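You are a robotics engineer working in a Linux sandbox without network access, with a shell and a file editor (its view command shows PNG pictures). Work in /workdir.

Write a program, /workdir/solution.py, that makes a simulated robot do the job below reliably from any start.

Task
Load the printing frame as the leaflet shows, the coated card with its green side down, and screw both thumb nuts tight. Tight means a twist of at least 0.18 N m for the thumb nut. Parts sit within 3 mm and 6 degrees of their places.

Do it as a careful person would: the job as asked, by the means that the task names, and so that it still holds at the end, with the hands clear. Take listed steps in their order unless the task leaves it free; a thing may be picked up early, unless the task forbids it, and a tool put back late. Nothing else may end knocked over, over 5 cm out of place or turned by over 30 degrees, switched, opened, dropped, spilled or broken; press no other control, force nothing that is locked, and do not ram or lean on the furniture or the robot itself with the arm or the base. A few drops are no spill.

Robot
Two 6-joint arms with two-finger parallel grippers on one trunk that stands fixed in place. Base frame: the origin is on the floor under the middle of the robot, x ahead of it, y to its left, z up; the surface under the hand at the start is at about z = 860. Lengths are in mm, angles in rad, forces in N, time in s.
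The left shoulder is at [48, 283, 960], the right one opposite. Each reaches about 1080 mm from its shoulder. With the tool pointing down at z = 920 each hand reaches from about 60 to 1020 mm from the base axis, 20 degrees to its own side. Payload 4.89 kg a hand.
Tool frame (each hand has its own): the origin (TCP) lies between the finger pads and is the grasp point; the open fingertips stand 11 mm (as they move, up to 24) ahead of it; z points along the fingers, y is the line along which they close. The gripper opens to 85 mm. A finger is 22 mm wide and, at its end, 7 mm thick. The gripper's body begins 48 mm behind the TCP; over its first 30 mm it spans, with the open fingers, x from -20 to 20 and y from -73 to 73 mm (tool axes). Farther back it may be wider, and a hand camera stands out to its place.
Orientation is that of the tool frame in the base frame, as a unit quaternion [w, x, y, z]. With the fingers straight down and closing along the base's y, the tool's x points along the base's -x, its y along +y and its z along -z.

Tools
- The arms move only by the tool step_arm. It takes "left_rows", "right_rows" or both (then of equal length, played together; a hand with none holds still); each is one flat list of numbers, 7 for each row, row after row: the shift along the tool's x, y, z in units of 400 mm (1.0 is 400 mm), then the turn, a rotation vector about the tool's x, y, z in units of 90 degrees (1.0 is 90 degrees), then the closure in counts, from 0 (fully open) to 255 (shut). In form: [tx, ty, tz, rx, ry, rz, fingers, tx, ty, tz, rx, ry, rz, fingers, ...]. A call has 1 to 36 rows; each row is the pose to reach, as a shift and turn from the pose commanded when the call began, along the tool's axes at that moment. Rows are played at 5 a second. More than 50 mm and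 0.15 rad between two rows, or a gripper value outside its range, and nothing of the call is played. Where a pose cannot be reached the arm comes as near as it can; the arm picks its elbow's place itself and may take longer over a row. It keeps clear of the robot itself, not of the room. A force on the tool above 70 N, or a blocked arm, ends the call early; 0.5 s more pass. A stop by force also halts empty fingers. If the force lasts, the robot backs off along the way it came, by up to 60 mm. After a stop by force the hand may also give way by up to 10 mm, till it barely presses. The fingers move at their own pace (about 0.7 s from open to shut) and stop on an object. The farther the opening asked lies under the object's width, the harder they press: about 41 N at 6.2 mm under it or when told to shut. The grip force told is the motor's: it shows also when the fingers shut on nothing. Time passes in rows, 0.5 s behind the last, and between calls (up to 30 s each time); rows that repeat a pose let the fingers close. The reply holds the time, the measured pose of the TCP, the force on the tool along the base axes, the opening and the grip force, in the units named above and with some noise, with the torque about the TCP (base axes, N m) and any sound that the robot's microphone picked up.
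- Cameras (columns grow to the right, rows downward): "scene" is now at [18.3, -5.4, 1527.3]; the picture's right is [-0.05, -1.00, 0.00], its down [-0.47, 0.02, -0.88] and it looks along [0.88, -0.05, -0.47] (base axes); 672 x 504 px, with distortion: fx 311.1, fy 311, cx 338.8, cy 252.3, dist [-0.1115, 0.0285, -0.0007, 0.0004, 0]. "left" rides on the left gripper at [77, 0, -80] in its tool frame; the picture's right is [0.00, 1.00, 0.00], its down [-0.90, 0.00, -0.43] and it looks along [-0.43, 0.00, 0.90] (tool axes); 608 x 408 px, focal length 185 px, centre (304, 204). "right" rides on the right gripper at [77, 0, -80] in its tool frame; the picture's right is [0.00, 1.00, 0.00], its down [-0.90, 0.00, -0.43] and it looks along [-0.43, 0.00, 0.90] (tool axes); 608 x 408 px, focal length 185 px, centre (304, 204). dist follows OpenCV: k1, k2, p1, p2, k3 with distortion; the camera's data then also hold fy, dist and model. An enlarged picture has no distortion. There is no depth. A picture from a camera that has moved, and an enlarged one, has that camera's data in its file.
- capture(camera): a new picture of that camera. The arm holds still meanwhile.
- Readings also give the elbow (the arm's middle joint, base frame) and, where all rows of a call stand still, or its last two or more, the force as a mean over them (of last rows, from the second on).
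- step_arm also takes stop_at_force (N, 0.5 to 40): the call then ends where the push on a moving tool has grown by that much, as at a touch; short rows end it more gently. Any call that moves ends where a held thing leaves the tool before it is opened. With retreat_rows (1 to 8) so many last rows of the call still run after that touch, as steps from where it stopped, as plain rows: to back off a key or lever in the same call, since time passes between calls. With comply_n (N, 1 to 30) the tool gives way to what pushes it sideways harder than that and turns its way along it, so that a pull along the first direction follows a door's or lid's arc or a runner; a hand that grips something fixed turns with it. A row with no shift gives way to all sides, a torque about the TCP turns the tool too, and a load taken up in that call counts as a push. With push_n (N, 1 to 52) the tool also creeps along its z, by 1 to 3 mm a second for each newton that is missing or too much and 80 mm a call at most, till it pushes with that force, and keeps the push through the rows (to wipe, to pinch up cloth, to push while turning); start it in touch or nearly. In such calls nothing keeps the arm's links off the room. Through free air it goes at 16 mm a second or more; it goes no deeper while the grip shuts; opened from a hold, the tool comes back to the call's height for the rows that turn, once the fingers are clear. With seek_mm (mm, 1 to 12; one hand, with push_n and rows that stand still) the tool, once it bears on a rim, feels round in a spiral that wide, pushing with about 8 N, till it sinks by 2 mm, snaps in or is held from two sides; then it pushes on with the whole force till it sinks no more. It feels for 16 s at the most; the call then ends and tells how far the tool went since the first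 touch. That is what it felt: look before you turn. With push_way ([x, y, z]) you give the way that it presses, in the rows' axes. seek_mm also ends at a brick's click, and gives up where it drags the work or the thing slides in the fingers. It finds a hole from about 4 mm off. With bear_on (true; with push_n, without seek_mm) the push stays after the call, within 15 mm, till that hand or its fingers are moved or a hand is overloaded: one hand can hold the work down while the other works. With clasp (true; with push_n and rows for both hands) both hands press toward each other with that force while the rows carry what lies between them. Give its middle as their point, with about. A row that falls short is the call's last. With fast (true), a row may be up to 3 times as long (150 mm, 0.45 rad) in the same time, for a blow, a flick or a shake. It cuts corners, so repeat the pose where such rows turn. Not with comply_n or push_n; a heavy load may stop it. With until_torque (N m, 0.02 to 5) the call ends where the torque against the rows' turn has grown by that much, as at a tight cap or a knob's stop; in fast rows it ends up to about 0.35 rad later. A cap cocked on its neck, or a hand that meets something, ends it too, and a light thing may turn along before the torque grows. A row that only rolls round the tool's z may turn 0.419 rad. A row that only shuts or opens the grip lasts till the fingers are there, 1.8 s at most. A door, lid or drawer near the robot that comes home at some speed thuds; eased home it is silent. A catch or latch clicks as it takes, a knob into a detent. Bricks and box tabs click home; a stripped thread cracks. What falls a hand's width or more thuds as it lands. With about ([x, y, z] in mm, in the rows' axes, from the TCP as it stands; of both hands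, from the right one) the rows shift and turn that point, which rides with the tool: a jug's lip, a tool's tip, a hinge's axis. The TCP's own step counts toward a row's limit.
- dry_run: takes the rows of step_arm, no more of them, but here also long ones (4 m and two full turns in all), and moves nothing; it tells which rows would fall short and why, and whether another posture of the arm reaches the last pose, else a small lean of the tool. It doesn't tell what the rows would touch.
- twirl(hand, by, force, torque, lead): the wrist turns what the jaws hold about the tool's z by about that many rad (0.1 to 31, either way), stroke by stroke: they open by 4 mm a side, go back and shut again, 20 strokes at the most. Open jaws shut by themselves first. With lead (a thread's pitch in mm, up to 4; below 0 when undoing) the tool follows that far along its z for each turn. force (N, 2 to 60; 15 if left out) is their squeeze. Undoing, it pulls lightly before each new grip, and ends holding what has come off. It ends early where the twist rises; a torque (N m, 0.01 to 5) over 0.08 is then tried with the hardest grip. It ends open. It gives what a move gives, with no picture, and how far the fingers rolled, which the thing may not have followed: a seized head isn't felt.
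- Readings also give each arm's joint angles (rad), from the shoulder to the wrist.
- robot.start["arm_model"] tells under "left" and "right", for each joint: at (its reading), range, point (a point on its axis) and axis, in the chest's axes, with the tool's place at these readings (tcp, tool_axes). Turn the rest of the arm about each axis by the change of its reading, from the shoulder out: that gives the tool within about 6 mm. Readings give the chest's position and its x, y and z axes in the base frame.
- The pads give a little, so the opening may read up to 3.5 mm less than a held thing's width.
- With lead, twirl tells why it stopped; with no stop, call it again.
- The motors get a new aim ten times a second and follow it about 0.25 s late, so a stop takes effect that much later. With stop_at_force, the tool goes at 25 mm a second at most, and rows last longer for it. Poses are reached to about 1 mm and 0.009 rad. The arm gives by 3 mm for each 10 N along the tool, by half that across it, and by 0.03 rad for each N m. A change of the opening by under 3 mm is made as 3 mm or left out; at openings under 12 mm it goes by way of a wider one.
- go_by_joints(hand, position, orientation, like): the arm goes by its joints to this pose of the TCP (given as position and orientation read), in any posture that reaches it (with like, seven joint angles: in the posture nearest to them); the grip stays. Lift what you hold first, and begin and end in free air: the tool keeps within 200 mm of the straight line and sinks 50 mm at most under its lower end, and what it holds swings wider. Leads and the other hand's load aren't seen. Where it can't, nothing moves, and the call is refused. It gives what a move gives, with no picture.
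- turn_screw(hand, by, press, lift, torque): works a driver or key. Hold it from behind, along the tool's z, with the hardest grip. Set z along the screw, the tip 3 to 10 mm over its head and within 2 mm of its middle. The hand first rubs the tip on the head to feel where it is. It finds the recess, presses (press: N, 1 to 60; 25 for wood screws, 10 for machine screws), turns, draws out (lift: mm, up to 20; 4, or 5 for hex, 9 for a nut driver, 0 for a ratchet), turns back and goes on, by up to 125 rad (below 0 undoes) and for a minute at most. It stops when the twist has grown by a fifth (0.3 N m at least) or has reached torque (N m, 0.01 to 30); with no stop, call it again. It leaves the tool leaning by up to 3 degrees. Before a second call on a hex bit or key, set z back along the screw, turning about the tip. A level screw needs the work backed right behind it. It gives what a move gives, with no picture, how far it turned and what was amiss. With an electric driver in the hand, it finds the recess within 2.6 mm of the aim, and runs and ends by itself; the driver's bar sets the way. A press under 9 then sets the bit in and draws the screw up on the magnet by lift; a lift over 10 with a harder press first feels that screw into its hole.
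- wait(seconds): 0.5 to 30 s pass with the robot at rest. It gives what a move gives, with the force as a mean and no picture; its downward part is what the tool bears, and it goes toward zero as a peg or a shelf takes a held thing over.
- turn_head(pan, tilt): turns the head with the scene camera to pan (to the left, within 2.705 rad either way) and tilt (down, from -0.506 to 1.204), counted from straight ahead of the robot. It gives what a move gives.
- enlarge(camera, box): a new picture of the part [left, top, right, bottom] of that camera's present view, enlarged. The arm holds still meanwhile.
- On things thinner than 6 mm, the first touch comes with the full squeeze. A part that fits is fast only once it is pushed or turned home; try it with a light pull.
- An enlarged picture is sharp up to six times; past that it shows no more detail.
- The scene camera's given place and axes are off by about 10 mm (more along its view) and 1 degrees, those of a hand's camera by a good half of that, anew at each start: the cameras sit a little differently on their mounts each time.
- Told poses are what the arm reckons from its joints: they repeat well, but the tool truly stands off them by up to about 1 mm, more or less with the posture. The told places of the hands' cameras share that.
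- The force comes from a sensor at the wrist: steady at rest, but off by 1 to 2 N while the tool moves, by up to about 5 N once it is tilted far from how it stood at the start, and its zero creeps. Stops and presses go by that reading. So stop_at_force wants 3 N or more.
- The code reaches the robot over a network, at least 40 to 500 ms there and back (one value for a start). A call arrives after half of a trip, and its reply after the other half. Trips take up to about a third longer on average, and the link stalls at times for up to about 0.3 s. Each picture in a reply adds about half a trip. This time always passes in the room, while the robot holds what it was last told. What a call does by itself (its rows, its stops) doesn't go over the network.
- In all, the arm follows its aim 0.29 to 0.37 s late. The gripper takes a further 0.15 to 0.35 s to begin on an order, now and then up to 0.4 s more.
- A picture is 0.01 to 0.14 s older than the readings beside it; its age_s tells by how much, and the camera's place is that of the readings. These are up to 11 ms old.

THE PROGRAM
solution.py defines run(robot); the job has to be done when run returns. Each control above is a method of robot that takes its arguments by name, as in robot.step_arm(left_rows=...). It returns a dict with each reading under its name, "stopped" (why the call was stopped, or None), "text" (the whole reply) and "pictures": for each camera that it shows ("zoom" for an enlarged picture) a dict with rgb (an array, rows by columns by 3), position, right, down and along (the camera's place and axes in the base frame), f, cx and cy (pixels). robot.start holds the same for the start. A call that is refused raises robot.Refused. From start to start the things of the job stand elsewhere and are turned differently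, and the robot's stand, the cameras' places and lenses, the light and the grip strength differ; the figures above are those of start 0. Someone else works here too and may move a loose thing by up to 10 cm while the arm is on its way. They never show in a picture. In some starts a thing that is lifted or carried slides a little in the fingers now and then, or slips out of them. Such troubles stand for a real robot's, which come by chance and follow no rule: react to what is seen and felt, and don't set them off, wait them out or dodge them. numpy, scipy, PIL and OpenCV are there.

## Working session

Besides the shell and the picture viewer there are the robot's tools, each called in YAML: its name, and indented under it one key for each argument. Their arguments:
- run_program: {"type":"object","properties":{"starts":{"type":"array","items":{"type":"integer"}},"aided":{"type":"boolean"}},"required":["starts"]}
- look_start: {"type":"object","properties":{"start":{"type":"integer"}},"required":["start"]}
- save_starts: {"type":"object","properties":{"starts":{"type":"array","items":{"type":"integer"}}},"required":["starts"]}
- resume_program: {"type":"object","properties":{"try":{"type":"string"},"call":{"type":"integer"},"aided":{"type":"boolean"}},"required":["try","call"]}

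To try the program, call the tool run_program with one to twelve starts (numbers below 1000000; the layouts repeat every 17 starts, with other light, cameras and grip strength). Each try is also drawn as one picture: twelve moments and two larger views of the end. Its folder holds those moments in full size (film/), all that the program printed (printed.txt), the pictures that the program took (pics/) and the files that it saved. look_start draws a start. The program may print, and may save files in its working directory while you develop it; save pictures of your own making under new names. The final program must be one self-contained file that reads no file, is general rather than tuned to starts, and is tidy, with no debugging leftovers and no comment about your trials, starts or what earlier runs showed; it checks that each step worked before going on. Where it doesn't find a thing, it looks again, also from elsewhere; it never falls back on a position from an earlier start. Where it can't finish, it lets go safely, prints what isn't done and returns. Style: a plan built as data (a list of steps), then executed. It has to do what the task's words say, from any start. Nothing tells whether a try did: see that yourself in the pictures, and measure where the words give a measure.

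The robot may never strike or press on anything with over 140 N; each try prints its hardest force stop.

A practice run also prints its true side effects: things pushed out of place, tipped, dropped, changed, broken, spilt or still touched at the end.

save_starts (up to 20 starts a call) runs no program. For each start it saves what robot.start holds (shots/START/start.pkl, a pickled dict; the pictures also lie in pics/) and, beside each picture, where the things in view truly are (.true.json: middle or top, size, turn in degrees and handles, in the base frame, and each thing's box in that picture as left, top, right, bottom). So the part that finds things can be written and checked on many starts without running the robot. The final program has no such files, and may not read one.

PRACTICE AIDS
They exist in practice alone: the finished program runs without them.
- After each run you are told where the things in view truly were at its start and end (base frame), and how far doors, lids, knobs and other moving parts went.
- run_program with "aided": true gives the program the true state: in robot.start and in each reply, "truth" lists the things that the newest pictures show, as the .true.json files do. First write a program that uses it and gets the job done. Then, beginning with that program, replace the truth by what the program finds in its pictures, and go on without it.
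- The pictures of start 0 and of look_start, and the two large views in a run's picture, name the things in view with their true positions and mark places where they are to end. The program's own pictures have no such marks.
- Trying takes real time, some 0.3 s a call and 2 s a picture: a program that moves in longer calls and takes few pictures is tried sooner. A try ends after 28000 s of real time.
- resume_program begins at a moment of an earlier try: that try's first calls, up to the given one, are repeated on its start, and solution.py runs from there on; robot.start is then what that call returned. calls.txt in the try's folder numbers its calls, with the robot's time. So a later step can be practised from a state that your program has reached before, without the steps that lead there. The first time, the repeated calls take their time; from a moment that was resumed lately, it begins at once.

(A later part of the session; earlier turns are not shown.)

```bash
                stud, clear = self.hover_at(hand, nut, lean)
                if clear < 1.2:
                    break
                stroke = self.stroke(hand, stud, lean, sweep, 7.5)
                for _ in range(int((clear - 0.6) / PITCH * 360 / sweep)):
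                    if self.twist(hand, nut, stroke, 0.15, nut.size[0] - SQUEEZE):
                        break
                    hand.play([(tool, hand.opening) for tool in stroke[-2::-1] + stroke[:1]])
            else:
                raise Trouble(f"the {nut.name} does not go down its stud")

    def tighten(self):
        """Tighten the nuts by turns, so that the bar stays level, until both resist firmly."""
        hand, lean, _ = self.screwing_hand()
        studs = [self.hover_at(hand, nut, lean)[0] for nut in self.bench.nuts]
        for torque in [TIGHT_TORQUE] * 10 + [ENOUGH_TORQUE] * 10:
            if all([self.twist(hand, nut, self.stroke(hand, stud, lean, 105, 3), torque, 0)
                    for nut, stud in zip(self.bench.nuts, studs)]):
                break
        else:
            raise Trouble("the nuts do not get tight")
        if sum(self.hover_at(hand, nut, lean)[1] for nut in self.bench.nuts) > 2.0:
            raise Trouble("a nut is stuck before it bears on the bar")

    def clear_away(self):
        for hand in self.hands:
            hand.park()


PLAN = [
    ("find the frame and the parts", Job.survey),
    ("lay in the glass pane", Job.put_in_place, "glass pane"),
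    ("lay in the negative", Job.put_in_place, "negative"),
    ("lay in the coated card, green side down", Job.put_in_place, "coated card"),
    ("lay in the felt pad", Job.put_in_place, "felt pad"),
    ("lay in the pressure back", Job.put_in_place, "pressure back"),
    ("put the pressure bar over the studs", Job.put_in_place, "pressure bar"),
    ("set the first nut on a stud", Job.put_in_place, "first nut"),
    ("set the second nut on a stud", Job.put_in_place, "second nut"),
    ("run both nuts down", Job.run_down),
    ("tighten both nuts", Job.tighten),
    ("take the hands clear", Job.clear_away),
]


def run(robot):
    job = Job(robot)
    for index, (description, action, *arguments) in enumerate(PLAN):
        try:
            action(job, *arguments)
            print(f"Done: {description}.")
        except (Trouble, robot.Refused) as trouble:
            print(f"Stopped because {trouble}. Not done: {'; '.join(step[0] for step in PLAN[index:])}.")
            for retreat in (job.let_go, job.clear_away):
                try:
                    retreat()
                except (Trouble, robot.Refused) as trouble:
                    print(f"While drawing back: {trouble}.")
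            return
EOF
cat > debug.py <<'EOF'


# ================= DEV ONLY =================
import pickle, time, traceback
np.set_printoptions(precision=1, suppress=True, linewidth=200)
DEV = dict(truth=[], log=[], job=None, n=0, out=open('dev.txt', 'w'))
NAMES = {'negative': 'fern negative', 'first nut': 'thumb nut', 'second nut': 'thumb nut', 'frame': 'printing frame'}
def note(*a):
    j = DEV['job']
    print(f"{j.hands[0].readings['time']:6.1f} #{DEV['n']}", *a, file=DEV['out'], flush=True)
_print = print
def print(*a, **k):
    if 'file' in k: return _print(*a, **k)
    note('>>', *a)
    if not str(a[0]).startswith('Done'): _print(f"{DEV['job'].hands[0].readings['time']:.0f}s", *a)
def true_of(part, at):
    ts = [t for t in DEV['truth'] if t['name'] == NAMES.get(part.name, part.name)]
    return min(ts, key=lambda t: np.linalg.norm(t['centre'] - at[:3, 3])) if ts else None
def told(part):
    at = part.pose
    s = f"{at[:3, 3]} yaw {yaw_of(at):.1f} tilt {angle(at[:3, 2], Z):.1f}"
    t = true_of(part, at)
    if t:
        c = apply(at, [0, 0, -2.75]) if isinstance(part, Nut) else at[:3, 3]
        s += f" | err {c - t['centre']} yaw {(t['yaw'] + 180) % 180 - 90:.0f} tilt {t['tilt']}"
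    return s
class Spy:
    def __init__(s, robot): s._r = robot; s.start = robot.start; s.Refused = robot.Refused
    def __getattr__(s, name):
        def call(**k):
            DEV['n'] += 1
            r = getattr(s._r, name)(**k)
            if r.get('truth') and name != 'step_arm': DEV['truth'] = r['truth']
            if name == 'enlarge':
                h = [h for h in DEV['job'].hands if h.name == k['camera']][0]
                p = dict(r['pictures']['zoom']); p['rgb'] = cv2.imencode('.png', p['rgb'])[1]
                DEV['log'].append(dict(n=DEV['n'], cam=h.name, pic=p, truth=r.get('truth'), tool=h.tool, width=h.width, corr=h.correction, tone=h.bench_tone, ctx=DEV.get('ctx'),
                                       poses={q.name: q.pose for q in DEV['job'].bench.parts + [DEV['job'].bench.frame]}, other=[(o.tool, o.width) for o in DEV['job'].hands if o is not h][0]))
            if r.get('stopped') and 'stop_at_force' not in k: note('   stopped:', r['stopped'][:90])
            for l in r['text'].split('\n'):
                if l.startswith(('sound', 'hear')): note('   ', l[:120])
            return r
        return call
def wrap(cls, name, after=None, before=None):
    f = getattr(cls, name)
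    def g(*a, **k):
        if before: before(*a, **k)
        t0 = time.process_time()
        try: r = f(*a, **k)
        except Trouble as e:
            note(f'  {name} FAILED', e); raise
        DEV['dt'] = time.process_time() - t0
        if after: after(r, *a, **k)
        return r
    setattr(cls, name, g)
_fe = fit_edges
def fit_edges(*a, **k):
    r = _fe(*a, **k); DEV.setdefault('sup', []).append(round(float(r[1]), 2)); return r
_fn = fit_nut
def fit_nut(*a, **k):
    r = _fn(*a, **k); DEV.setdefault('sup', []).append(round(float(r[1]), 2)); return r
def _ctx(j, hand, part, guess, reach=8.0): DEV['ctx'] = (part.name, guess, reach); DEV['sup'] = []
wrap(Job, 'measure', lambda r, j, hand, part, *a: note(f'  {hand.name[0]} sees {part.name}', told(part), DEV['sup']), _ctx)
wrap(Job, 'study_nut', lambda r, j, hand, nut, *a: note(f'  {hand.name[0]} studied {nut.name}', told(nut), sorted(DEV['sup'][-14:])), lambda j, hand, nut, *a: _ctx(j, hand, nut, nut.pose))
wrap(Job, 'calibrate', lambda r, j, hand, part, at: note('calibrated', hand.name, part.name, hand.correction[:3, 3], np.degrees(rotation_vector(hand.correction))))
def _g(part, grip):
    t = part.pose @ grip.tool; return f"off {apply(grip.tool, [0, 0, fingertip_lead(part.size[0])])} toolz {t[:3, 2] * 10} cam {t[:3, 0] * 10}"
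wrap(Bench, 'best_grip', lambda r, b, part, *a: note('grip', r[0].name, _g(part, r[1]), f"({DEV['dt']:.1f}s)"))
wrap(Job, 'goal_for', lambda r, j, hand: note('  goal', r.kind, r.pose[:3, 3], f"{yaw_of(r.pose):.0f} hold", hand.hold[:3, 3]))
wrap(Hand, 'grasp', lambda r, h, part, grip, way: note('  grasped', h.width, h.readings[h.name + '_grasp_force'], 'short by', (h.tool - part.pose @ grip.tool)[:3, 3]))
wrap(Arm, 'feel', lambda r, h, target, **k: note('  feel', r, 'left', (h.tool - target)[:3, 3], 'F', h.force))
wrap(Job, 'hover_at', lambda r, j, hand, nut, lean: note('  hover', nut.name, f'clear {r[1]:.2f}', told(nut), DEV['sup'][-1]))
wrap(Job, 'twist', lambda r, j, hand, nut, stroke, torque, opening: (r or not opening) and note('  twist', nut.name, torque, r, f'turned {gap(stroke[0], hand.tool)[1]:.0f}'))
wrap(Job, 'screwing_hand', lambda r, j: note('screw', r[0].name, r[1:]))
wrap(Job, 'search', None, lambda j, part: note('search', part.name))
_init = Job.__init__
def _i(s, robot): DEV['job'] = s; _init(s, robot)
Job.__init__ = _i
def save_state(tag):
    j = DEV['job']
    DEV.setdefault('states', []).append(dict(n=DEV['n'], tag=tag, parts={p.name: (p.pose, p.home) for p in j.bench.parts + [j.bench.frame]}, hands=[(h.name, h.correction, h.bench_tone) for h in j.hands]))
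def _step(f, tag):
    def g(*a):
        note('==', tag); save_state(tag); f(*a)
    return g
PLAN = [(d, _step(f, d), *a) for d, f, *a in PLAN]
_run = run
def run(robot):
    global PLAN
    if 'RESUME' in globals():
        st = [s for s in pickle.loads(RESUME[0]) if s['tag'].startswith(RESUME[1])][0]
        def restore(j):
            for p in j.bench.parts + [j.bench.frame]: p.pose, p.home = st['parts'][p.name]
            j.hands.sort(key=lambda h: h.name != st['hands'][0][0])
            for h, (_, c, t) in zip(j.hands, st['hands']): h.correction, h.bench_tone, h.opening = c, t, h.width
        PLAN = [('restore', restore)] + PLAN[[s[0] for s in PLAN].index(st['tag']):]
        if 'pictures' not in robot.start or 'left' not in robot.start['pictures'] or 'right' not in robot.start['pictures']:
            robot.start['pictures'] = {n: robot.capture(camera=n)['pictures'][n] for n in ('left', 'right')}
    try: _run(Spy(robot))
    except Exception: _print(traceback.format_exc()[-1500:]); note(traceback.format_exc())
    finally:
        pickle.dump(DEV['log'], open('log.pkl', 'wb')); pickle.dump(DEV.get('states'), open('states.pkl', 'wb'))
        _print('end', DEV['job'].hands[0].readings['time'], 'calls', DEV['n'], 'cpu', round(time.process_time()))
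EOF
cat > build.sh <<'EOF'
#!/bin/bash
# build.sh [final | dev [extra.py ...]]
cd /workdir/dev
cat p1_base.py p2_arm.py p3_kit.py p4_vision.py p5_plan.py p6_job.py > ../solution.py
if [ "$1" != final ]; then shift; cat debug.py "$@" >> ../solution.py; fi
python -m py_compile ../solution.py && wc -l ../solution.py
EOF
chmod +x build.sh; ./build.sh dev; python -m pyflakes ../solution.py 2>/dev/null | head; python - <<'EOF'
import pickle
s=pickle.load(open('/workdir/shots/0/start.pkl','rb')); print(s.keys()); print({k:(v if k!='rgb' else v.shape) for k,v in s['pictures']['left'].items()})
EOF
```

```text
1407 ../solution.py
dict_keys(['stopped', 'text', 'time', 'left_position', 'left_orientation', 'left_wrist_force', 'left_moment', 'left_width', 'left_grasp_force', 'left_joint angles', 'left_elbow', 'right_position', 'right_orientation', 'right_wrist_force', 'right_moment', 'right_width', 'right_grasp_force', 'right_joint angles', 'right_elbow', 'chest position', 'chest axes', 'head pan, tilt', 'pictures', 'arm_model'])
{'position': array([ 472.3,  242.4, 1265.1]), 'right': array([-2.0e-04,  1.0e+00,  3.2e-03]), 'down': array([ 0.9029, -0.0012,  0.43  ]), 'along': array([ 0.43  ,  0.003 , -0.9029]), 'f': 184.7, 'cx': 304.0, 'cy': 204.0, 'age_s': 0.04, 'rgb': (408, 608, 3)}
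```

run_program:
  starts: [0]
  aided: true

```text
start 0: the program ran to its end; ended at 1186 s after 855 calls; force stops 0; side effects: none; picture: runs/016_start0/film.png
truly, at the start (base frame, mm): glass pane middle [885.0, 225.0, 879.0], turned -90.0 degrees; fern negative middle [780.0, 110.0, 879.0], turned -90.0 degrees; coated card middle [780.0, 225.0, 879.0], turned -90.0 degrees; felt pad middle [780.0, -285.0, 879.0], turned -90.0 degrees; pressure back middle [780.0, -165.0, 881.0], turned -90.0 degrees; pressure bar middle [890.0, -190.0, 880.0], turned -90.0 degrees; thumb nut middle [839.0, -231.0, 875.0], turned -97.0 degrees; thumb nut middle [725.0, -331.0, 875.0], turned 2.0 degrees; yellow t-shirt middle [791.0, 420.0, 892.0], its own corners (two of the hem, then the upper outer ends) [[736.0, 382.0, 861.0], [775.0, 404.0, 861.0], [872.0, 372.0, 865.0], [753.0, 511.0, 861.0]], the middle of its top edge [868.0, 467.0, 869.0], 23% lying open; paint rag middle [807.0, -457.0, 861.0], its own corners [[887.0, -529.0, 861.0], [878.0, -382.0, 863.0], [731.0, -387.0, 863.0], [740.0, -535.0, 862.0]], 100% lying open
truly, at the end (base frame, mm): glass pane middle [873.0, -21.0, 873.0], turned -90.0 degrees; fern negative middle [873.0, -21.0, 876.0], turned -90.0 degrees; coated card middle [873.0, -21.0, 878.0], turned -90.0 degrees; felt pad middle [873.0, -21.0, 881.0], turned -90.0 degrees; pressure back middle [873.0, -21.0, 886.0], turned -90.0 degrees; pressure bar middle [873.0, -20.0, 891.0], turned -90.0 degrees; thumb nut middle [838.0, -231.0, 875.0], turned -97.0 degrees; thumb nut middle [724.0, -331.0, 875.0], turned 2.0 degrees; yellow t-shirt middle [791.0, 420.0, 892.0], its own corners (two of the hem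, then the upper outer ends) [[736.0, 382.0, 861.0], [775.0, 404.0, 861.0], [872.0, 372.0, 865.0], [753.0, 511.0, 861.0]], the middle of its top edge [868.0, 467.0, 869.0], 23% lying open; blue fern tea towel middle [611.0, -714.0, 880.0], its own corners [[496.0, -801.0, 863.0], [640.0, -759.0, 861.0], [740.0, -683.0, 874.0], [545.0, -680.0, 861.0]], 30% lying open
truly, parts that move: painting bench top left drawer slides from 0 (shut) to 601 (open) mm: 0 at the start, 0 to 0 on the way, 0 at the end; ultrasonic run key slides from 0 (shut) to 4 (open) mm: -0 at the start, -0 to -0 on the way, -0 at the end; painting bench top right drawer slides from 0 (shut) to 601 (open) mm: 0 at the start, 0 to 0 on the way, 0 at the end; painting bench bottom right drawer slides from 0 (shut) to 601 (open) mm: 0 at the start, 0 to 0 on the way, 0 at the end; painting bench bottom left drawer slides from 0 (shut) to 601 (open) mm: 0 at the start, 0 to 0 on the way, 0 at the end
314s Trying again: the coated card is not where it was.
336s Looking again: the outline of the coated card is unclear.
832s Trying again: the right hand did not arrive: stopped in row 4 (right hand): the held thing left the tool; the commanded pose is now the measured one.
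1099s Looking again: a nut is not where it was.
1126s Looking again: it is unclear how the first nut lies.
1150s Looking again: it is unclear how the first nut lies.
1174s Looking again: it is unclear how the first nut lies.
1182s Stopped because the first nut cannot be made out. Not done: set the first nut on a stud; set the second nut on a stud; run both nuts down; tighten both nuts; take the hands clear.
end 1186.0 calls 855 cpu 46
```

```bash
cd /workdir; cut -c1-190 runs/016_start0/dev.txt | head -330 | grep -v 'goal ' | head -210
```

```text
   0.0 #0 == find the frame and the parts
  23.9 #11 calibrated left coated card [5.5 2.5 6.4] [ 0.8 -0.1  0.6]
  26.3 #14   l sees frame [874.4 -21.7 882.5] yaw -0.5 tilt 0.0 | err [-0.6 -1.7 -4.5] yaw 0 tilt 0 [0.91]
  26.3 #15   l sees glass pane [885.3 224.9 878. ] yaw -0.3 tilt 0.6 | err [ 0.3 -0.1 -1. ] yaw 0 tilt 0 [1.0]
  26.3 #16   l sees negative [779.3 110.1 877.3] yaw -0.5 tilt 0.5 | err [-0.7  0.1 -1.7] yaw 0 tilt 0 [0.81]
  26.3 #17   l sees coated card [779.8 225.6 878.8] yaw -0.4 tilt 179.4 | err [-0.2  0.6 -0.2] yaw 0 tilt 0 [1.0]
  26.3 #18   l sees pressure bar [ 968.  -101.9  879.7] yaw -13.1 tilt 2.7 | err [78.  88.1 -0.3] yaw 0 tilt 0 [0.69, 0.71, 0.24, 0.24, 0.7, 0.72]
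  26.3 #19   l sees first nut [789.1 348.2 875.8] yaw -0.0 tilt 1.9 | err [-49.8 579.1  -1.9] yaw -7 tilt 0 [0.95]
  26.3 #20   l sees second nut [722.  468.9 875.3] yaw -6.0 tilt 39.7 | err [-115.5  699.    -1.8] yaw -7 tilt 0 [0.48]
  57.3 #31 calibrated right pressure back [2.2 2.6 1.4] [-0.7  0.1  0.4]
  59.7 #34   r sees frame [874.8 -18.6 884. ] yaw -0.2 tilt 0.0 | err [-0.2  1.4 -3. ] yaw 0 tilt 0 [0.94]
  59.7 #35   r sees felt pad [ 778.2 -285.   877.4] yaw -0.2 tilt 0.3 | err [-1.8  0.  -1.6] yaw 0 tilt 0 [0.86]
  59.7 #36   r sees pressure back [ 778.2 -164.5  880.3] yaw -0.1 tilt 0.7 | err [-1.8  0.5 -0.7] yaw 0 tilt 0 [1.0]
  59.7 #37   r sees pressure bar [ 888.5 -189.5  878. ] yaw -1.1 tilt 1.1 | err [-1.5  0.5 -2. ] yaw 0 tilt 0 [0.95]
  59.7 #37 >> Done: find the frame and the parts.
  59.7 #37 == lay in the glass pane
  69.9 #40   l sees glass pane [884.4 225.4 878.6] yaw -0.3 tilt 0.6 | err [-0.6  0.4 -0.4] yaw 0 tilt 0 [1.0]
  69.9 #40 grip left off [ 0.  -2.  -1.4] toolz [-0.1 -3.  -9.5] cam [-0.  -9.5  3. ] (1.1s)
  72.8 #42   l sees glass pane [884.5 225.2 878.5] yaw -0.3 tilt 0.7 | err [-0.5  0.2 -0.5] yaw 0 tilt 0 [1.0]
  80.7 #47   feel False left [-0.2 -0.1 -0.1] F [-1.2 -1.   1. ]
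  83.4 #49   grasped 56.1 19.1 short by [-0.2  0.3 -0.6]
  86.8 #51   l sees glass pane [874.6 -18.7 928.4] yaw -0.6 tilt 0.8 | err [-0.4  0.3 -0.6] yaw 0 tilt 1 [0.99]
  86.8 #52   l sees frame [874.4 -19.8 885. ] yaw -0.3 tilt 0.0 | err [-0.6  0.2 -3. ] yaw 0 tilt 0 [0.79]
  91.9 #57   l sees glass pane [874.8 -19.1 893.9] yaw -0.4 tilt 0.4 | err [-0.2 -0.1 -0.1] yaw 0 tilt 0 [1.0]
  91.9 #58   l sees frame [874.2 -19.7 885.1] yaw -0.2 tilt 0.0 | err [-0.8  0.3 -2.9] yaw 0 tilt 0 [0.84]
 108.9 #67   feel True left [ 0.1 -0.1  2. ] F [1.5 0.9 0.2]
 120.8 #73   l sees glass pane [883.3 227.4 878.6] yaw -179.7 tilt 0.3 | err [-0.7  0.4 -0.4] yaw 1 tilt 0 [1.0]
 120.8 #73 grip left off [ 0.  -2.  -1.4] toolz [-0.   3.1 -9.5] cam [-0.1  9.5  3.1] (1.2s)
 129.4 #76   l sees glass pane [883. 227. 878.] yaw -179.7 tilt 0.5 | err [-1. -0. -1.] yaw 1 tilt 0 [1.0]
 134.1 #79   feel False left [-0.2 -0.3 -0.6] F [1.1 0.3 0.1]
 136.7 #81   grasped 56.1 19.6 short by [-0.1  0.  -0.1]
 138.5 #83   l sees glass pane [883.6 226.4 928.8] yaw -179.9 tilt 1.1 | err [-0.4 -0.6 -1.2] yaw 0 tilt 1 [1.0]
 143.6 #88   l sees glass pane [883.7 227.5 885.6] yaw -179.9 tilt 0.1 | err [-0.3 -0.5 -0.4] yaw 0 tilt 0 [1.0]
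 152.5 #95   feel False left [-0.6 -0.2  1.6] F [1.4 0.8 2.7]
 164.3 #101   l sees glass pane [883.3 227.5 878.5] yaw 179.9 tilt 0.4 | err [-0.7  0.5 -0.5] yaw 0 tilt 0 [1.0]
 164.3 #101 grip left off [ 0.  -2.  -1.4] toolz [-0.   3.2 -9.5] cam [0.  9.5 3.2] (1.2s)
 172.8 #104   l sees glass pane [883.3 226.9 878.3] yaw -180.0 tilt 0.4 | err [-0.7 -0.1 -0.7] yaw 0 tilt 0 [1.0]
 178.7 #108   feel False left [0.4 0.  1. ] F [ 1.2  0.5 -0.3]
 181.5 #110   grasped 56.1 19.4 short by [0.3 0.9 0.8]
 183.3 #112   l sees glass pane [883.  226.4 928. ] yaw 179.9 tilt 0.6 | err [-1.  -0.6 -1. ] yaw 0 tilt 1 [1.0]
 188.5 #117   l sees glass pane [883.7 226.9 886.5] yaw 180.0 tilt 0.2 | err [-0.3 -1.1 -0.5] yaw 0 tilt 0 [1.0]
 196.2 #123   feel False left [-0.4  0.7  1.5] F [ 1.2 -0.2  2.4]
 207.8 #129   l sees glass pane [883.8 229.  878.6] yaw -179.8 tilt 0.3 | err [-0.2 -0.  -0.4] yaw 1 tilt 0 [1.0]
 207.8 #129 grip left off [ 0.  -2.  -1.4] toolz [ 0.   3.1 -9.5] cam [-0.   9.5  3.1] (1.2s)
 216.5 #132   l sees glass pane [883.7 228.3 878.2] yaw -179.8 tilt 0.4 | err [-0.3 -0.7 -0.8] yaw 1 tilt 0 [1.0]
 220.0 #134   feel False left [ 0.6 -0.6 -0.2] F [1.2 0.3 0. ]
 222.6 #136   grasped 56.1 19.3 short by [ 0.4 -1.1 -0.2]
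 230.0 #139   l sees glass pane [873.9 -19.6 924.8] yaw -0.5 tilt 3.1 | err [-1.1  0.4 -0.2] yaw 0 tilt 3 [0.99]
 230.0 #140   l sees frame [874.4 -19.3 885.7] yaw -0.2 tilt 0.0 | err [-0.6  0.7 -2.3] yaw 0 tilt 0 [0.8]
 235.1 #145   l sees glass pane [874.2 -19.5 894.5] yaw -0.5 tilt 0.5 | err [-0.8 -0.5 -0.5] yaw 0 tilt 0 [1.0]
 235.1 #146   l sees frame [874.1 -19.6 885. ] yaw -0.2 tilt 0.0 | err [-0.9  0.4 -3. ] yaw 0 tilt 0 [0.71]
 243.6 #152   feel True left [ 0.  -0.3  9.1] F [-1.7 -1.2  1.3]
 249.9 #157   l sees frame [874.3 -18.8 885.3] yaw -0.2 tilt 0.0 | err [-0.7  0.2 -1.7] yaw 0 tilt 0 [0.87]
 249.9 #158   l sees glass pane [874.5 -19.4 873.6] yaw -0.1 tilt 0.3 | err [-0.5 -0.4  0.6] yaw 0 tilt 0 [1.0]
 249.9 #158 >> Done: lay in the glass pane.
 249.9 #158 == lay in the negative
 252.5 #160   l sees negative [779.2 110.4 878.2] yaw -0.5 tilt 0.5 | err [-0.8  0.4 -0.8] yaw 0 tilt 0 [0.99]
 252.5 #160 grip left off [ 0.  -1.  -1.9] toolz [ 0.  -3.2 -9.5] cam [-0.1 -9.5  3.2] (1.6s)
 255.9 #162   l sees negative [779.3 110.6 878.1] yaw -0.4 tilt 0.2 | err [-0.7  0.6 -0.9] yaw 0 tilt 0 [0.98]
 260.2 #164   feel False left [ 0.4 -0.1 -0. ] F [-1.5 -0.7  0.8]
 262.8 #166   grasped 56.1 19.8 short by [ 0.4 -0.  -0.3]
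 265.6 #168   l sees negative [873.7 -19.5 927.9] yaw -0.4 tilt 0.2 | err [-1.3 -0.5 -0.1] yaw 0 tilt 0 [1.0]
 265.6 #169   l sees frame [874.4 -19.3 885.6] yaw -0.2 tilt 0.0 | err [-0.6 -0.3 -1.4] yaw 0 tilt 0 [0.76]
 268.5 #172   l sees negative [874.9 -19.3 893.3] yaw -0.1 tilt 0.7 | err [-1.1 -0.3 -0.7] yaw 0 tilt 0 [1.0]
 268.5 #173   l sees frame [874.4 -19.2 885.1] yaw -0.0 tilt 0.0 | err [-0.6 -0.2 -1.9] yaw 0 tilt 0 [0.81]
 276.8 #179   feel True left [-0.1 -0.2  7.3] F [-0.8 -1.1  2.3]
 283.1 #184   l sees frame [874.5 -18.7 885.3] yaw -0.5 tilt 0.0 | err [-0.5  0.3 -1.7] yaw 0 tilt 0 [0.86]
 283.1 #185   l sees negative [874.6 -19.6 876.1] yaw -0.1 tilt 0.9 | err [-0.4 -0.6  0.1] yaw 0 tilt 0 [0.96]
 283.1 #185 >> Done: lay in the negative.
 283.1 #185 == lay in the coated card, green side down
 286.6 #187   l sees coated card [779.5 225.3 879.3] yaw -0.3 tilt 179.9 | err [-0.5  0.3  0.3] yaw 0 tilt 0 [1.0]
 286.6 #187 grip left off [ -0.  -30.    0.9] toolz [ 0.   4.1 -9.1] cam [0.  9.1 4.1] (1.1s)
 295.4 #190   l sees coated card [779.5 225.3 879. ] yaw -0.3 tilt 179.6 | err [-0.5  0.3  0. ] yaw 0 tilt 0 [1.0]
 302.0 #194   feel False left [-0.1  0.8  0.5] F [ 1.4  0.7 -0.3]
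 304.6 #196   grasped 56.1 19.0 short by [-0.2  0.7  0.6]
 308.6 #197 grip right off [ 0.   1.  -0.9] toolz [-0.   9.1 -4.1] cam [-0.  -4.1 -9.1] (0.2s)
 313.9 #199   measure FAILED the coated card is not where it was
 313.9 #199 >> Trying again: the coated card is not where it was.
 320.1 #202   feel True left [ 0.1  0.1 80.2] F [-4.8 -1.3  2.1]
 335.7 #208   measure FAILED the outline of the coated card is unclear
 335.7 #208 >> Looking again: the outline of the coated card is unclear.
 335.7 #208 search coated card
 338.1 #211   r sees coated card [623.1 -46.8 860.2] yaw -0.2 tilt 179.7 | err [-1.9  0.2 -0.8] yaw 0 tilt 0 [0.92]
 343.5 #213   r sees coated card [623.7 -47.4 860.8] yaw -0.0 tilt 179.3 | err [-1.3 -0.4 -0.2] yaw 0 tilt 0 [0.98]
 343.5 #213 grip right off [-0.  30.   0.9] toolz [-0.1 -4.  -9.2] cam [ 0.  -9.2  4. ] (1.1s)
 349.0 #215   r sees coated card [623.7 -47.5 861. ] yaw -0.1 tilt 179.0 | err [-1.3 -0.5 -0. ] yaw 0 tilt 0 [1.0]
 353.3 #217   feel True left [0.5 0.4 3.5] F [ 0.3 -1.4  1.5]
 356.1 #219   grasped 56.1 19.1 short by [0.3 0.4 3.6]
 360.2 #220 grip left off [ 0.  -1.  -0.9] toolz [-0.1 -9.2 -4. ] cam [ 0.   4.  -9.2] (0.2s)
 365.6 #222   l sees coated card [624.4  -1.9 950.1] yaw -7.5 tilt 90.6 | err [-0.6 -1.9  0.1] yaw -20 tilt 89 [0.95]
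 369.4 #224   feel False left [-0.6 -0.   0.1] F [-5.3 -0.2  0.9]
 372.0 #226   grasped 56.1 19.9 short by [0.  0.8 0.2]
 387.9 #232   l sees coated card [873.9 -18.5 928.2] yaw -0.6 tilt 0.3 | err [-1.1  0.5  0.2] yaw 0 tilt 180 [0.97]
 387.9 #233   l sees frame [874.5 -18.3 885.4] yaw -0.3 tilt 0.0 | err [-0.5  0.7 -1.6] yaw 0 tilt 0 [0.83]
 393.0 #238   l sees coated card [875.  -18.3 894.2] yaw -0.0 tilt 0.3 | err [ 0.  -0.3  0.2] yaw 0 tilt 180 [1.0]
 393.0 #239   l sees frame [874.6 -19.1 886. ] yaw -0.5 tilt 0.0 | err [-0.4 -0.1 -1. ] yaw 0 tilt 0 [0.75]
 405.1 #248   feel True left [-0.5 -0.1  4.6] F [-2.1 -1.1  1.1]
 411.4 #253   l sees frame [874.5 -18.8 885.9] yaw -0.4 tilt 0.0 | err [-0.5  0.2 -1.1] yaw 0 tilt 0 [0.84]
 411.4 #254   l sees coated card [874.2 -18.5 877.8] yaw -0.7 tilt 0.6 | err [-0.8  0.5 -0.2] yaw 0 tilt 180 [1.0]
 411.4 #254 >> Done: lay in the coated card, green side down.
 411.4 #254 == lay in the felt pad
 420.8 #257   r sees felt pad [ 778.8 -285.1  878.6] yaw -0.2 tilt 0.5 | err [-1.2 -0.1 -0.4] yaw 0 tilt 0 [1.0]
 420.8 #257 grip right off [ 0.   0.  -1.9] toolz [-0.   2.2 -9.8] cam [0.  9.8 2.2] (0.5s)
 423.1 #259   r sees felt pad [ 778.8 -285.1  878.6] yaw -0.2 tilt 0.5 | err [-1.2 -0.1 -0.4] yaw 0 tilt 0 [1.0]
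 430.9 #264   feel False left [ 0.4 -0.2 -0. ] F [-0.4  1.6  0.2]
 433.5 #266   grasped 56.1 15.6 short by [ 0.2  0.2 -0.2]
 437.1 #268   r sees felt pad [874.4 -19.6 929. ] yaw -0.6 tilt 1.5 | err [-1.6 -0.6 -1. ] yaw 0 tilt 1 [1.0]
 437.1 #269   r sees frame [873.5 -20.  884.8] yaw -0.2 tilt 0.0 | err [-1.5 -1.  -2.2] yaw 0 tilt 0 [0.86]
 442.2 #274   r sees felt pad [874.1 -19.7 894.3] yaw -0.1 tilt 0.2 | err [-0.9 -0.7 -0.7] yaw 0 tilt 0 [0.99]
 442.2 #275   r sees frame [873.5 -19.9 884.2] yaw -0.1 tilt 0.0 | err [-1.5 -0.9 -2.8] yaw 0 tilt 0 [0.79]
 447.8 #279   feel True left [-0.3  0.2  4.6] F [-0.2  2.3  0.3]
 455.7 #285   feel True left [-0.   0.2  4.2] F [-0.3  1.2  1.1]
 462.1 #290   r sees frame [874.1 -20.2 883.4] yaw -0.2 tilt 0.0 | err [-1.9 -0.2 -3.6] yaw 0 tilt 0 [0.75]
 462.1 #291   r sees felt pad [874.5 -19.8 880.1] yaw -0.2 tilt 0.3 | err [-1.5 -0.8 -0.9] yaw 0 tilt 0 [1.0]
 462.1 #291 >> Done: lay in the felt pad.
 462.1 #291 == lay in the pressure back
 464.8 #293   r sees pressure back [ 778.6 -165.   880.1] yaw -0.2 tilt 0.2 | err [-1.4 -0.  -0.9] yaw 0 tilt 0 [1.0]
 464.8 #293 grip right off [ 0.   0.  -0.4] toolz [ 0.   2.1 -9.8] cam [0.  9.8 2.1] (0.3s)
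 467.0 #295   r sees pressure back [ 778.6 -165.   880.3] yaw -0.2 tilt 0.1 | err [-1.4 -0.  -0.7] yaw 0 tilt 0 [1.0]
 475.0 #300   feel False left [-0.4  0.1 -0. ] F [-0.3  2.   0.3]
 478.3 #302   grasped 56.1 19.7 short by [-0.7  0.6 -0.3]
 481.1 #304   r sees pressure back [874.  -21.  927.8] yaw -0.3 tilt 0.4 | err [-1.   0.  -1.2] yaw 0 tilt 0 [0.91]
 481.1 #305   r sees frame [873.8 -20.  883.3] yaw -0.2 tilt 0.0 | err [-2.2  0.  -3.7] yaw 0 tilt 0 [0.72]
 486.1 #310   r sees pressure back [873.1 -20.5 893.2] yaw -0.3 tilt 0.2 | err [-0.9 -0.5 -0.8] yaw 0 tilt 1 [0.87]
 486.1 #311   r sees frame [874.5 -20.4 884.1] yaw 0.3 tilt 0.0 | err [-1.5 -0.4 -2.9] yaw 0 tilt 0 [0.79]
 497.7 #320   feel False left [ 0.3 -0.4  2.2] F [-0.2  1.8  3.3]
 504.4 #325   r sees frame [874.7 -20.3 883.1] yaw -0.0 tilt 0.0 | err [-1.3 -0.3 -3.9] yaw 0 tilt 0 [0.77]
 504.4 #326   r sees pressure back [874.8 -20.5 885.3] yaw 0.4 tilt 0.4 | err [-1.2 -0.5 -0.7] yaw 1 tilt 0 [1.0]
 504.4 #326 grip right off [ 0.   0.  -0.4] toolz [-0.   2.1 -9.8] cam [-0.1  9.8  2.1] (0.1s)
 506.5 #328   r sees frame [874.6 -20.4 883.4] yaw 0.0 tilt 0.0 | err [-1.4 -0.4 -3.6] yaw 0 tilt 0 [0.77]
 506.5 #329   r sees pressure back [874.7 -20.6 885.3] yaw 0.4 tilt 0.5 | err [-1.3 -0.6 -0.7] yaw 1 tilt 0 [1.0]
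 511.6 #332   feel False left [-0.5  0.1 -0.1] F [-0.2  1.7  1. ]
 514.2 #334   grasped 56.1 19.7 short by [-0.5  0.3 -0.5]
 516.0 #336   r sees pressure back [873.8 -20.9 927.9] yaw -0.8 tilt 0.4 | err [-1.2 -0.9 -0.1] yaw -1 tilt 1 [0.87]
 516.0 #337   r sees frame [874.  -20.3 883.8] yaw -0.0 tilt 0.0 | err [-1.  -0.3 -3.2] yaw 0 tilt 0 [0.72]
 521.1 #342   r sees pressure back [874.2 -21.3 893.3] yaw 0.2 tilt 0.1 | err [-1.8 -0.3 -0.7] yaw 0 tilt 1 [0.87]
 521.1 #343   r sees frame [873.8 -20.2 884.3] yaw -0.1 tilt 0.0 | err [-1.2 -0.2 -2.7] yaw 0 tilt 0 [0.77]
 532.9 #352   feel True left [0.1 0.2 2.3] F [-0.6  2.   1.1]
 539.0 #357   r sees frame [873.5 -20.4 883.1] yaw -0.2 tilt 0.0 | err [-1.5 -0.4 -3.9] yaw 0 tilt 0 [0.74]
 539.0 #358   r sees pressure back [873.7 -20.1 885.1] yaw 0.3 tilt 0.3 | err [-1.3 -0.1 -0.9] yaw 1 tilt 0 [1.0]
 539.0 #358 grip right off [ 0.   0.  -0.4] toolz [-0.   2.1 -9.8] cam [-0.   9.8  2.1] (0.1s)
 541.0 #360   r sees frame [873.5 -20.2 883.1] yaw -0.2 tilt 0.0 | err [-1.5 -0.2 -3.9] yaw 0 tilt 0 [0.77]
 541.0 #361   r sees pressure back [873.8 -19.9 885.1] yaw 0.3 tilt 0.4 | err [-1.2  0.1 -0.9] yaw 1 tilt 0 [1.0]
 546.1 #364   feel False left [ 0.3 -0.4  0.2] F [0.1 1.9 0.9]
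 548.7 #366   grasped 56.1 19.4 short by [-0.1  0.1 -0.3]
 550.5 #368   r sees pressure back [873.1 -20.8 928. ] yaw -0.7 tilt 0.2 | err [-0.9 -0.8 -1. ] yaw 0 tilt 0 [0.97]
 550.5 #369   r sees frame [872.9 -20.4 883.5] yaw -0.1 tilt 0.0 | err [-2.1 -0.4 -3.5] yaw 0 tilt 0 [0.68]
 552.0 #371   r sees pressure back [873.  -20.5 894. ] yaw -0.3 tilt 0.4 | err [-1.  -0.5 -0. ] yaw 0 tilt 1 [0.94]
 552.0 #372   r sees frame [873.  -20.3 884.3] yaw -0.2 tilt 0.0 | err [-2.  -0.3 -2.7] yaw 0 tilt 0 [0.78]
 563.7 #381   feel True left [-0.2 -0.4  2.4] F [0.  1.1 0.9]
 570.1 #386   r sees frame [872.7 -20.3 883.5] yaw -0.2 tilt 0.0 | err [-2.3 -0.3 -3.5] yaw 0 tilt 0 [0.83]
 570.1 #387   r sees pressure back [872.8 -20.4 885.5] yaw -0.3 tilt 0.5 | err [-1.2 -0.4 -0.5] yaw 0 tilt 0 [1.0]
 570.1 #387 grip right off [ 0.   0.  -0.4] toolz [-0.   2.1 -9.8] cam [0.1 9.8 2.1] (0.1s)
 572.2 #389   r sees frame [872.9 -20.2 883.2] yaw -0.2 tilt 0.0 | err [-2.1 -0.2 -3.8] yaw 0 tilt 0 [0.81]
 572.2 #390   r sees pressure back [872.9 -20.3 885.3] yaw -0.3 tilt 0.4 | err [-1.1 -0.3 -0.7] yaw 0 tilt 0 [1.0]
 579.6 #395   feel False left [-0.  -0.7  0.2] F [-0.6  2.1  0.9]
 582.2 #397   grasped 56.1 19.4 short by [ 0.3 -0.8  0.1]
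 584.0 #399   r sees pressure back [872.3 -19.7 927.2] yaw -0.3 tilt 0.5 | err [-0.7 -0.7 -0.8] yaw 0 tilt 1 [0.98]
 584.0 #400   r sees frame [873.  -20.3 883.6] yaw 0.1 tilt 0.0 | err [-1.  -0.3 -3.4] yaw 0 tilt 0 [0.73]
 589.2 #405   r sees pressure back [872.6 -19.7 893.1] yaw -0.3 tilt 0.4 | err [-1.4 -0.7 -0.9] yaw 0 tilt 0 [0.96]
 589.2 #406   r sees frame [872.7 -20.5 884.1] yaw 0.0 tilt 0.0 | err [-1.3 -0.5 -2.9] yaw 0 tilt 0 [0.74]
 597.5 #412   feel True left [0.3 0.7 2.6] F [-0.1  1.5  1.1]
 603.6 #417   r sees frame [872.8 -20.1 883.2] yaw -0.2 tilt 0.0 | err [-1.2 -0.1 -3.8] yaw 0 tilt 0 [0.69]
 603.6 #418   r sees pressure back [873.1 -19.3 885.4] yaw 0.1 tilt 0.2 | err [-0.9 -0.3 -0.6] yaw 0 tilt 0 [0.97]
 603.6 #418 grip right off [ 0.   0.  -0.4] toolz [-0.   2.1 -9.8] cam [-0.   9.8  2.1] (0.1s)
 605.7 #420   r sees frame [872.6 -20.6 883.4] yaw -0.1 tilt 0.0 | err [-1.4 -0.6 -3.6] yaw 0 tilt 0 [0.64]
 605.7 #421   r sees pressure back [873.  -19.8 885.3] yaw 0.1 tilt 0.4 | err [-1.  -0.8 -0.7] yaw 0 tilt 0 [1.0]
 611.5 #424   feel False left [-0.3  0.3 -0.1] F [-0.3  1.  -0.1]
 614.0 #426   grasped 56.1 19.4 short by [-0.3  0.4 -0.1]
 615.8 #428   r sees pressure back [872.1 -20.2 927.3] yaw -0.2 tilt 0.3 | err [-0.9 -0.2 -0.7] yaw 0 tilt 0 [0.9]
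 615.8 #429   r sees frame [872.9 -19.7 883.9] yaw 0.4 tilt 0.0 | err [-1.1 -0.7 -4.1] yaw 0 tilt 0 [0.73]
 620.9 #434   r sees pressure back [873.3 -19.7 893.5] yaw 0.3 tilt 0.3 | err [-1.7 -0.7 -0.5] yaw 1 tilt 1 [0.9]
 620.9 #435   r sees frame [872.8 -20.2 883.9] yaw 0.0 tilt 0.0 | err [-1.2 -1.2 -4.1] yaw 0 tilt 0 [0.73]
 632.6 #444   feel True left [-0.3 -0.3  2.7] F [0.  1.8 1.3]
 639.1 #449   r sees frame [872.3 -19.8 883.1] yaw -0.2 tilt 0.0 | err [-1.7 -0.8 -3.9] yaw 0 tilt 0 [0.79]
 639.1 #450   r sees pressure back [872.3 -19.9 885.3] yaw -0.4 tilt 0.5 | err [-1.7  0.1 -0.7] yaw 0 tilt 0 [1.0]
 639.1 #450 grip right off [ 0.   0.  -0.4] toolz [-0.1  2.1 -9.8] cam [0.1 9.8 2.1] (0.1s)
 641.1 #452   r sees frame [872.2 -20.1 883.2] yaw -0.2 tilt 0.0 | err [-1.8 -1.1 -3.8] yaw 0 tilt 0 [0.81]
 641.1 #453   r sees pressure back [872.2 -20.2 885.2] yaw -0.4 tilt 0.5 | err [-1.8 -0.2 -0.8] yaw 0 tilt 0 [1.0]
 645.7 #455   feel False left [ 0.3  0.1 -0.3] F [-0.2  2.   0.5]
 649.0 #457   grasped 56.1 19.3 short by [ 0.2  0.5 -0.5]
 650.8 #459   r sees pressure back [871.1 -20.6 928.2] yaw -0.3 tilt 0.3 | err [-0.9 -0.6 -0.8] yaw 0 tilt 0 [0.97]
 650.8 #460   r sees frame [872.6 -20.1 884. ] yaw 0.2 tilt 0.0 | err [-1.4 -1.1 -3. ] yaw 0 tilt 0 [0.73]
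 655.9 #465   r sees pressure back [871.6 -20.  894.7] yaw 0.2 tilt 0.4 | err [-1.4 -1.  -0.3] yaw 1 tilt 0 [0.93]
 655.9 #466   r sees frame [872.3 -20.2 884. ] yaw -0.1 tilt 0.0 | err [-1.7 -1.2 -3. ] yaw 0 tilt 0 [0.76]
 667.5 #475   feel True left [-0.1 -0.2  2.7] F [-0.3  2.   1.5]
 673.8 #480   r sees frame [872.  -20.1 883.2] yaw -0.1 tilt 0.0 | err [-2.  -1.1 -3.8] yaw 0 tilt 0 [0.77]
 673.8 #481   r sees pressure back [872.1 -20.3 885.3] yaw 0.2 tilt 0.4 | err [-1.9 -0.3 -0.7] yaw 0 tilt 0 [1.0]
 673.8 #481 grip right off [ 0.   0.  -0.4] toolz [-0.   2.1 -9.8] cam [-0.   9.8  2.1] (0.1s)
 675.9 #483   r sees frame [872.1 -20.2 883.5] yaw -0.2 tilt 0.0 | err [-1.9 -1.2 -3.5] yaw 0 tilt 0 [0.74]
 675.9 #484   r sees pressure back [872.1 -20.3 885.4] yaw 0.2 tilt 0.4 | err [-1.9 -0.3 -0.6] yaw 0 tilt 0 [1.0]
 684.0 #489   feel False left [ 0.1 -0.  -0.5] F [-0.6  1.5  0.4]
 686.6 #491   grasped 56.1 19.7 short by [ 0.3 -0.8  0. ]
 688.4 #493   r sees pressure back [870.9 -19.  927.4] yaw -0.7 tilt 0.4 | err [-1.1 -0.  -0.6] yaw 0 tilt 0 [0.99]
 688.4 #494   r sees frame [872.4 -19.8 884. ] yaw 0.3 tilt 0.0 | err [-1.6 -0.8 -4. ] yaw 0 tilt 0 [0.7]
 693.5 #499   r sees pressure back [872.5 -19.8 894. ] yaw 0.3 tilt 0.3 | err [-1.5 -0.8 -0. ] yaw 1 tilt 0 [1.0]
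 693.5 #500   r sees frame [872.2 -20.3 884. ] yaw -0.0 tilt 0.0 | err [-1.8 -1.3 -4. ] yaw 0 tilt 0 [0.7]
 705.0 #509   feel True left [0.1 0.  2.7] F [-0.2  1.7  1.4]
 711.2 #514   r sees frame [872.  -20.1 883.3] yaw -0.2 tilt 0.0 | err [-2.  -1.1 -3.7] yaw 0 tilt 0 [0.7]
 711.2 #515   r sees pressure back [872.3 -20.3 885.3] yaw -0.4 tilt 0.5 | err [-1.7 -0.3 -0.7] yaw 0 tilt 0 [1.0]
 711.2 #515 grip right off [ 0.   0.  -0.4] toolz [-0.   2.2 -9.8] cam [0.1 9.8 2.2] (0.1s)
 713.2 #517   r sees frame [872.4 -20.2 883.1] yaw -0.2 tilt 0.0 | err [-1.6 -1.2 -3.9] yaw 0 tilt 0 [0.75]
 713.2 #518   r sees pressure back [872.6 -20.4 885.2] yaw -0.4 tilt 0.4 | err [-1.4 -0.4 -0.8] yaw 0 tilt 0 [1.0]
 720.7 #523   feel False left [ 0.5  0.  -0.1] F [-0.1  1.8  0.4]
 723.3 #525   grasped 56.1 19.8 short by [ 0.6  0.7 -0.6]
 725.1 #527   r sees pressure back [871.  -20.1 927.8] yaw -0.5 tilt 0.3 | err [-1.  -0.1 -0.2] yaw 0 tilt 0 [0.85]
 725.1 #528   r sees frame [872.4 -19.9 883.8] yaw 0.1 tilt 0.0 | err [-1.6 -0.9 -3.2] yaw 0 tilt 0 [0.75]
 727.8 #531   r sees pressure back [872.6 -20.2 894.2] yaw 0.3 tilt 0.3 | err [-1.4 -0.2 -0.8] yaw 1 tilt 1 [0.84]
 727.8 #532   r sees frame [872.5 -20.  884.3] yaw 0.3 tilt 0.0 | err [-1.5 -1.  -2.7] yaw 0 tilt 0 [0.76]
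 739.8 #541   feel True left [ 0.6 -0.1  2. ] F [-0.1  1.9  1. ]
```

```bash
cd /workdir; cut -c1-170 runs/016_start0/dev.txt | awk '$1>800' | grep -v 'sees frame' | grep -v 'sees pressure back' | tail -62
```

```text
 907.4 #670   feel True left [ 0.1  0.1 18.7] F [-0.9  3.9  1.4]
 915.1 #676   feel True left [-0.1 -0.1 18.6] F [-0.6  3.2  0.8]
 922.7 #682   feel True left [-0.8  0.7 18.4] F [-1.   3.7  0.5]
 930.3 #688   feel True left [ 0.2 -0.3 18.6] F [-0.4  3.4  0.7]
 936.6 #693   feel True left [ 0.1  0.1 18.5] F [-0.4  3.4  1. ]
 943.6 #697   feel False left [-0.1 -0.1  0.6] F [1.6 3.5 1.9]
 950.3 #703   r sees pressure bar [871.4 -19.1 889.3] yaw -0.1 tilt 3.6 | err [-1.6  2.9 -1.7] yaw 0 tilt 0 [0.92]
 950.3 #703 grip right off [ 0.   0.  -1.4] toolz [ 0.   1.5 -9.9] cam [0.  9.9 1.5] (0.2s)
 952.4 #706   r sees pressure bar [871.2 -18.6 888.6] yaw -0.2 tilt 4.5 | err [-1.8  3.4 -2.4] yaw 0 tilt 0 [0.91]
 959.5 #710   feel True left [-0.8  0.2  1.8] F [0.  1.3 0.9]
 962.0 #712   grasped 20.1 19.3 short by [0.3 0.2 1.9]
 962.0 #712   goal seat [871.8 -21.5 888.4] -0 hold [ 0.1  0.  24.8]
 963.8 #714   r sees pressure bar [870.2 -25.2 927.2] yaw -0.2 tilt 3.4 | err [-1.8 -0.2 -1.8] yaw 0 tilt 4 [0.91]
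 963.8 #715   goal rest [ 885.8 -192.2  877.9] 179 hold [-3.5 -0.8 24.3]
 975.0 #721   r sees pressure bar [ 883.8 -194.   884.8] yaw 179.1 tilt 0.7 | err [-1.2 -0.  -0.2] yaw -1 tilt 0 [0.91]
 975.0 #721   goal seat [871.5 -21.4 888.9] -0 hold [-2.   0.6 25.3]
 990.0 #729   feel True left [ 0.8  0.4 20.4] F [ 0.1  1.8 -0.1]
 997.3 #735   feel True left [-0.5  0.6 19.4] F [ 0.   2.2 -1.7]
1005.5 #741   feel True left [ 0.6 -0.1 12.9] F [ 0.   4.4 -1.3]
1012.0 #747   r sees pressure bar [871.5 -18.7 889.4] yaw 0.6 tilt 3.9 | err [-1.5  3.3 -1.6] yaw 1 tilt 0 [0.91]
1012.0 #747 grip right off [ 0.  -2.  -1.4] toolz [-0.   1.4 -9.9] cam [-0.1  9.9  1.4] (0.2s)
1014.3 #750   r sees pressure bar [871.6 -18.6 888.9] yaw 0.4 tilt 4.4 | err [-1.4  3.4 -2.1] yaw 1 tilt 0 [0.91]
1014.3 #750 grip right off [  0.  -12.   -1.4] toolz [-0.1  1.3 -9.9] cam [-0.   9.9  1.3] (0.2s)
1020.7 #753   feel False left [ 0.3 -0.2  0.6] F [-1.   1.2  1.8]
1023.9 #755   grasped 20.1 19.8 short by [ 0.3 -0.1  0.5]
1023.9 #755   goal seat [871.5 -20.7 889.7] -0 hold [12.1  0.  25.9]
1025.7 #757   r sees pressure bar [870.6 -24.  926.7] yaw -0.1 tilt 3.2 | err [-1.4 -0.  -2.3] yaw 0 tilt 4 [0.95]
1025.7 #758   goal seat [871.5 -21.4 888.6] -0 hold [ 8.7 -0.8 25.9]
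1027.3 #760   r sees pressure bar [871.5 -21.4 913.1] yaw -0.1 tilt 0.1 | err [-1.5 -0.4 -1.9] yaw 0 tilt 1 [0.94]
1027.3 #761   goal seat [871.5 -21.5 888.5] 0 hold [ 8.9 -0.8 26.4]
1040.5 #770   feel False left [-0.4  0.4  1.1] F [0.1 1.6 2.6]
1047.1 #776   r sees pressure bar [871.3 -18.9 889.4] yaw 0.1 tilt 3.3 | err [-0.7  2.1 -1.6] yaw 0 tilt 0 [0.92]
1047.1 #776 grip right off [ 0.   0.  -1.4] toolz [ 0.1  1.5 -9.9] cam [-0.   9.9  1.5] (0.2s)
1049.3 #779   r sees pressure bar [871.2 -18.7 888.4] yaw 0.1 tilt 4.3 | err [-0.8  2.3 -2.6] yaw 0 tilt 0 [0.92]
1053.7 #781   feel False left [0.4 0.  2.1] F [0.3 2.5 2.5]
1056.3 #783   grasped 20.1 20.0 short by [ 0.3 -0.1  1.9]
1056.3 #783   goal seat [871.3 -21.3 888.4] -0 hold [ 0.1  0.  24.8]
1058.1 #785   r sees pressure bar [869.9 -24.2 925.1] yaw -0.7 tilt 3.2 | err [-2.1 -0.2 -1.9] yaw 0 tilt 4 [0.93]
1058.1 #786   goal seat [870.9 -21.3 888.6] 0 hold [-3.2 -1.1 24.9]
1059.6 #788   r sees pressure bar [871.2 -21.4 913.5] yaw 0.2 tilt 0.2 | err [-1.8 -0.4 -2.5] yaw 0 tilt 1 [0.93]
1059.6 #789   goal seat [871.4 -21.  889.8] -0 hold [-3.2 -1.  24.9]
1072.9 #798   feel False left [ 0.1 -0.   0. ] F [0.5 1.4 1.3]
1079.6 #804   r sees pressure bar [871.6 -19.2 889.2] yaw -0.1 tilt 2.4 | err [-1.4  0.8 -1.8] yaw 0 tilt 0 [0.93]
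1079.6 #804 >> Done: put the pressure bar over the studs.
1079.6 #804 == set the first nut on a stud
1099.2 #812   study_nut FAILED a nut is not where it was
1099.2 #812 >> Looking again: a nut is not where it was.
1099.2 #812 search first nut
1106.6 #816   l sees first nut [792.9 347.1 875.6] yaw 32.1 tilt 1.1 | err [-45.1 578.1  -2.1] yaw -7 tilt 0 [1.04]
1125.7 #825   study_nut FAILED it is unclear how the first nut lies
1125.7 #825 >> Looking again: it is unclear how the first nut lies.
1125.7 #825 search first nut
1127.9 #828   l sees first nut [793.  347.3 875.7] yaw -17.9 tilt 1.1 | err [-45.1 578.3  -2.1] yaw -7 tilt 0 [1.03]
1150.2 #838   study_nut FAILED it is unclear how the first nut lies
1150.2 #838 >> Looking again: it is unclear how the first nut lies.
1150.2 #838 search first nut
1154.8 #841   l sees first nut [793.3 347.3 875.7] yaw 39.7 tilt 1.4 | err [-44.7 578.4  -2.1] yaw -7 tilt 0 [1.04]
1174.1 #850   study_nut FAILED it is unclear how the first nut lies
1174.1 #850 >> Looking again: it is unclear how the first nut lies.
1174.1 #850 search first nut
1181.6 #854   l sees first nut [792.7 347.2 875.7] yaw 32.4 tilt 0.1 | err [-45.3 578.2  -2.1] yaw -7 tilt 0 [1.02]
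1181.6 #854 >> Stopped because the first nut cannot be made out. Not done: set the first nut on a stud; set the second nut on a stud; run both nuts down; tighten both nut
```

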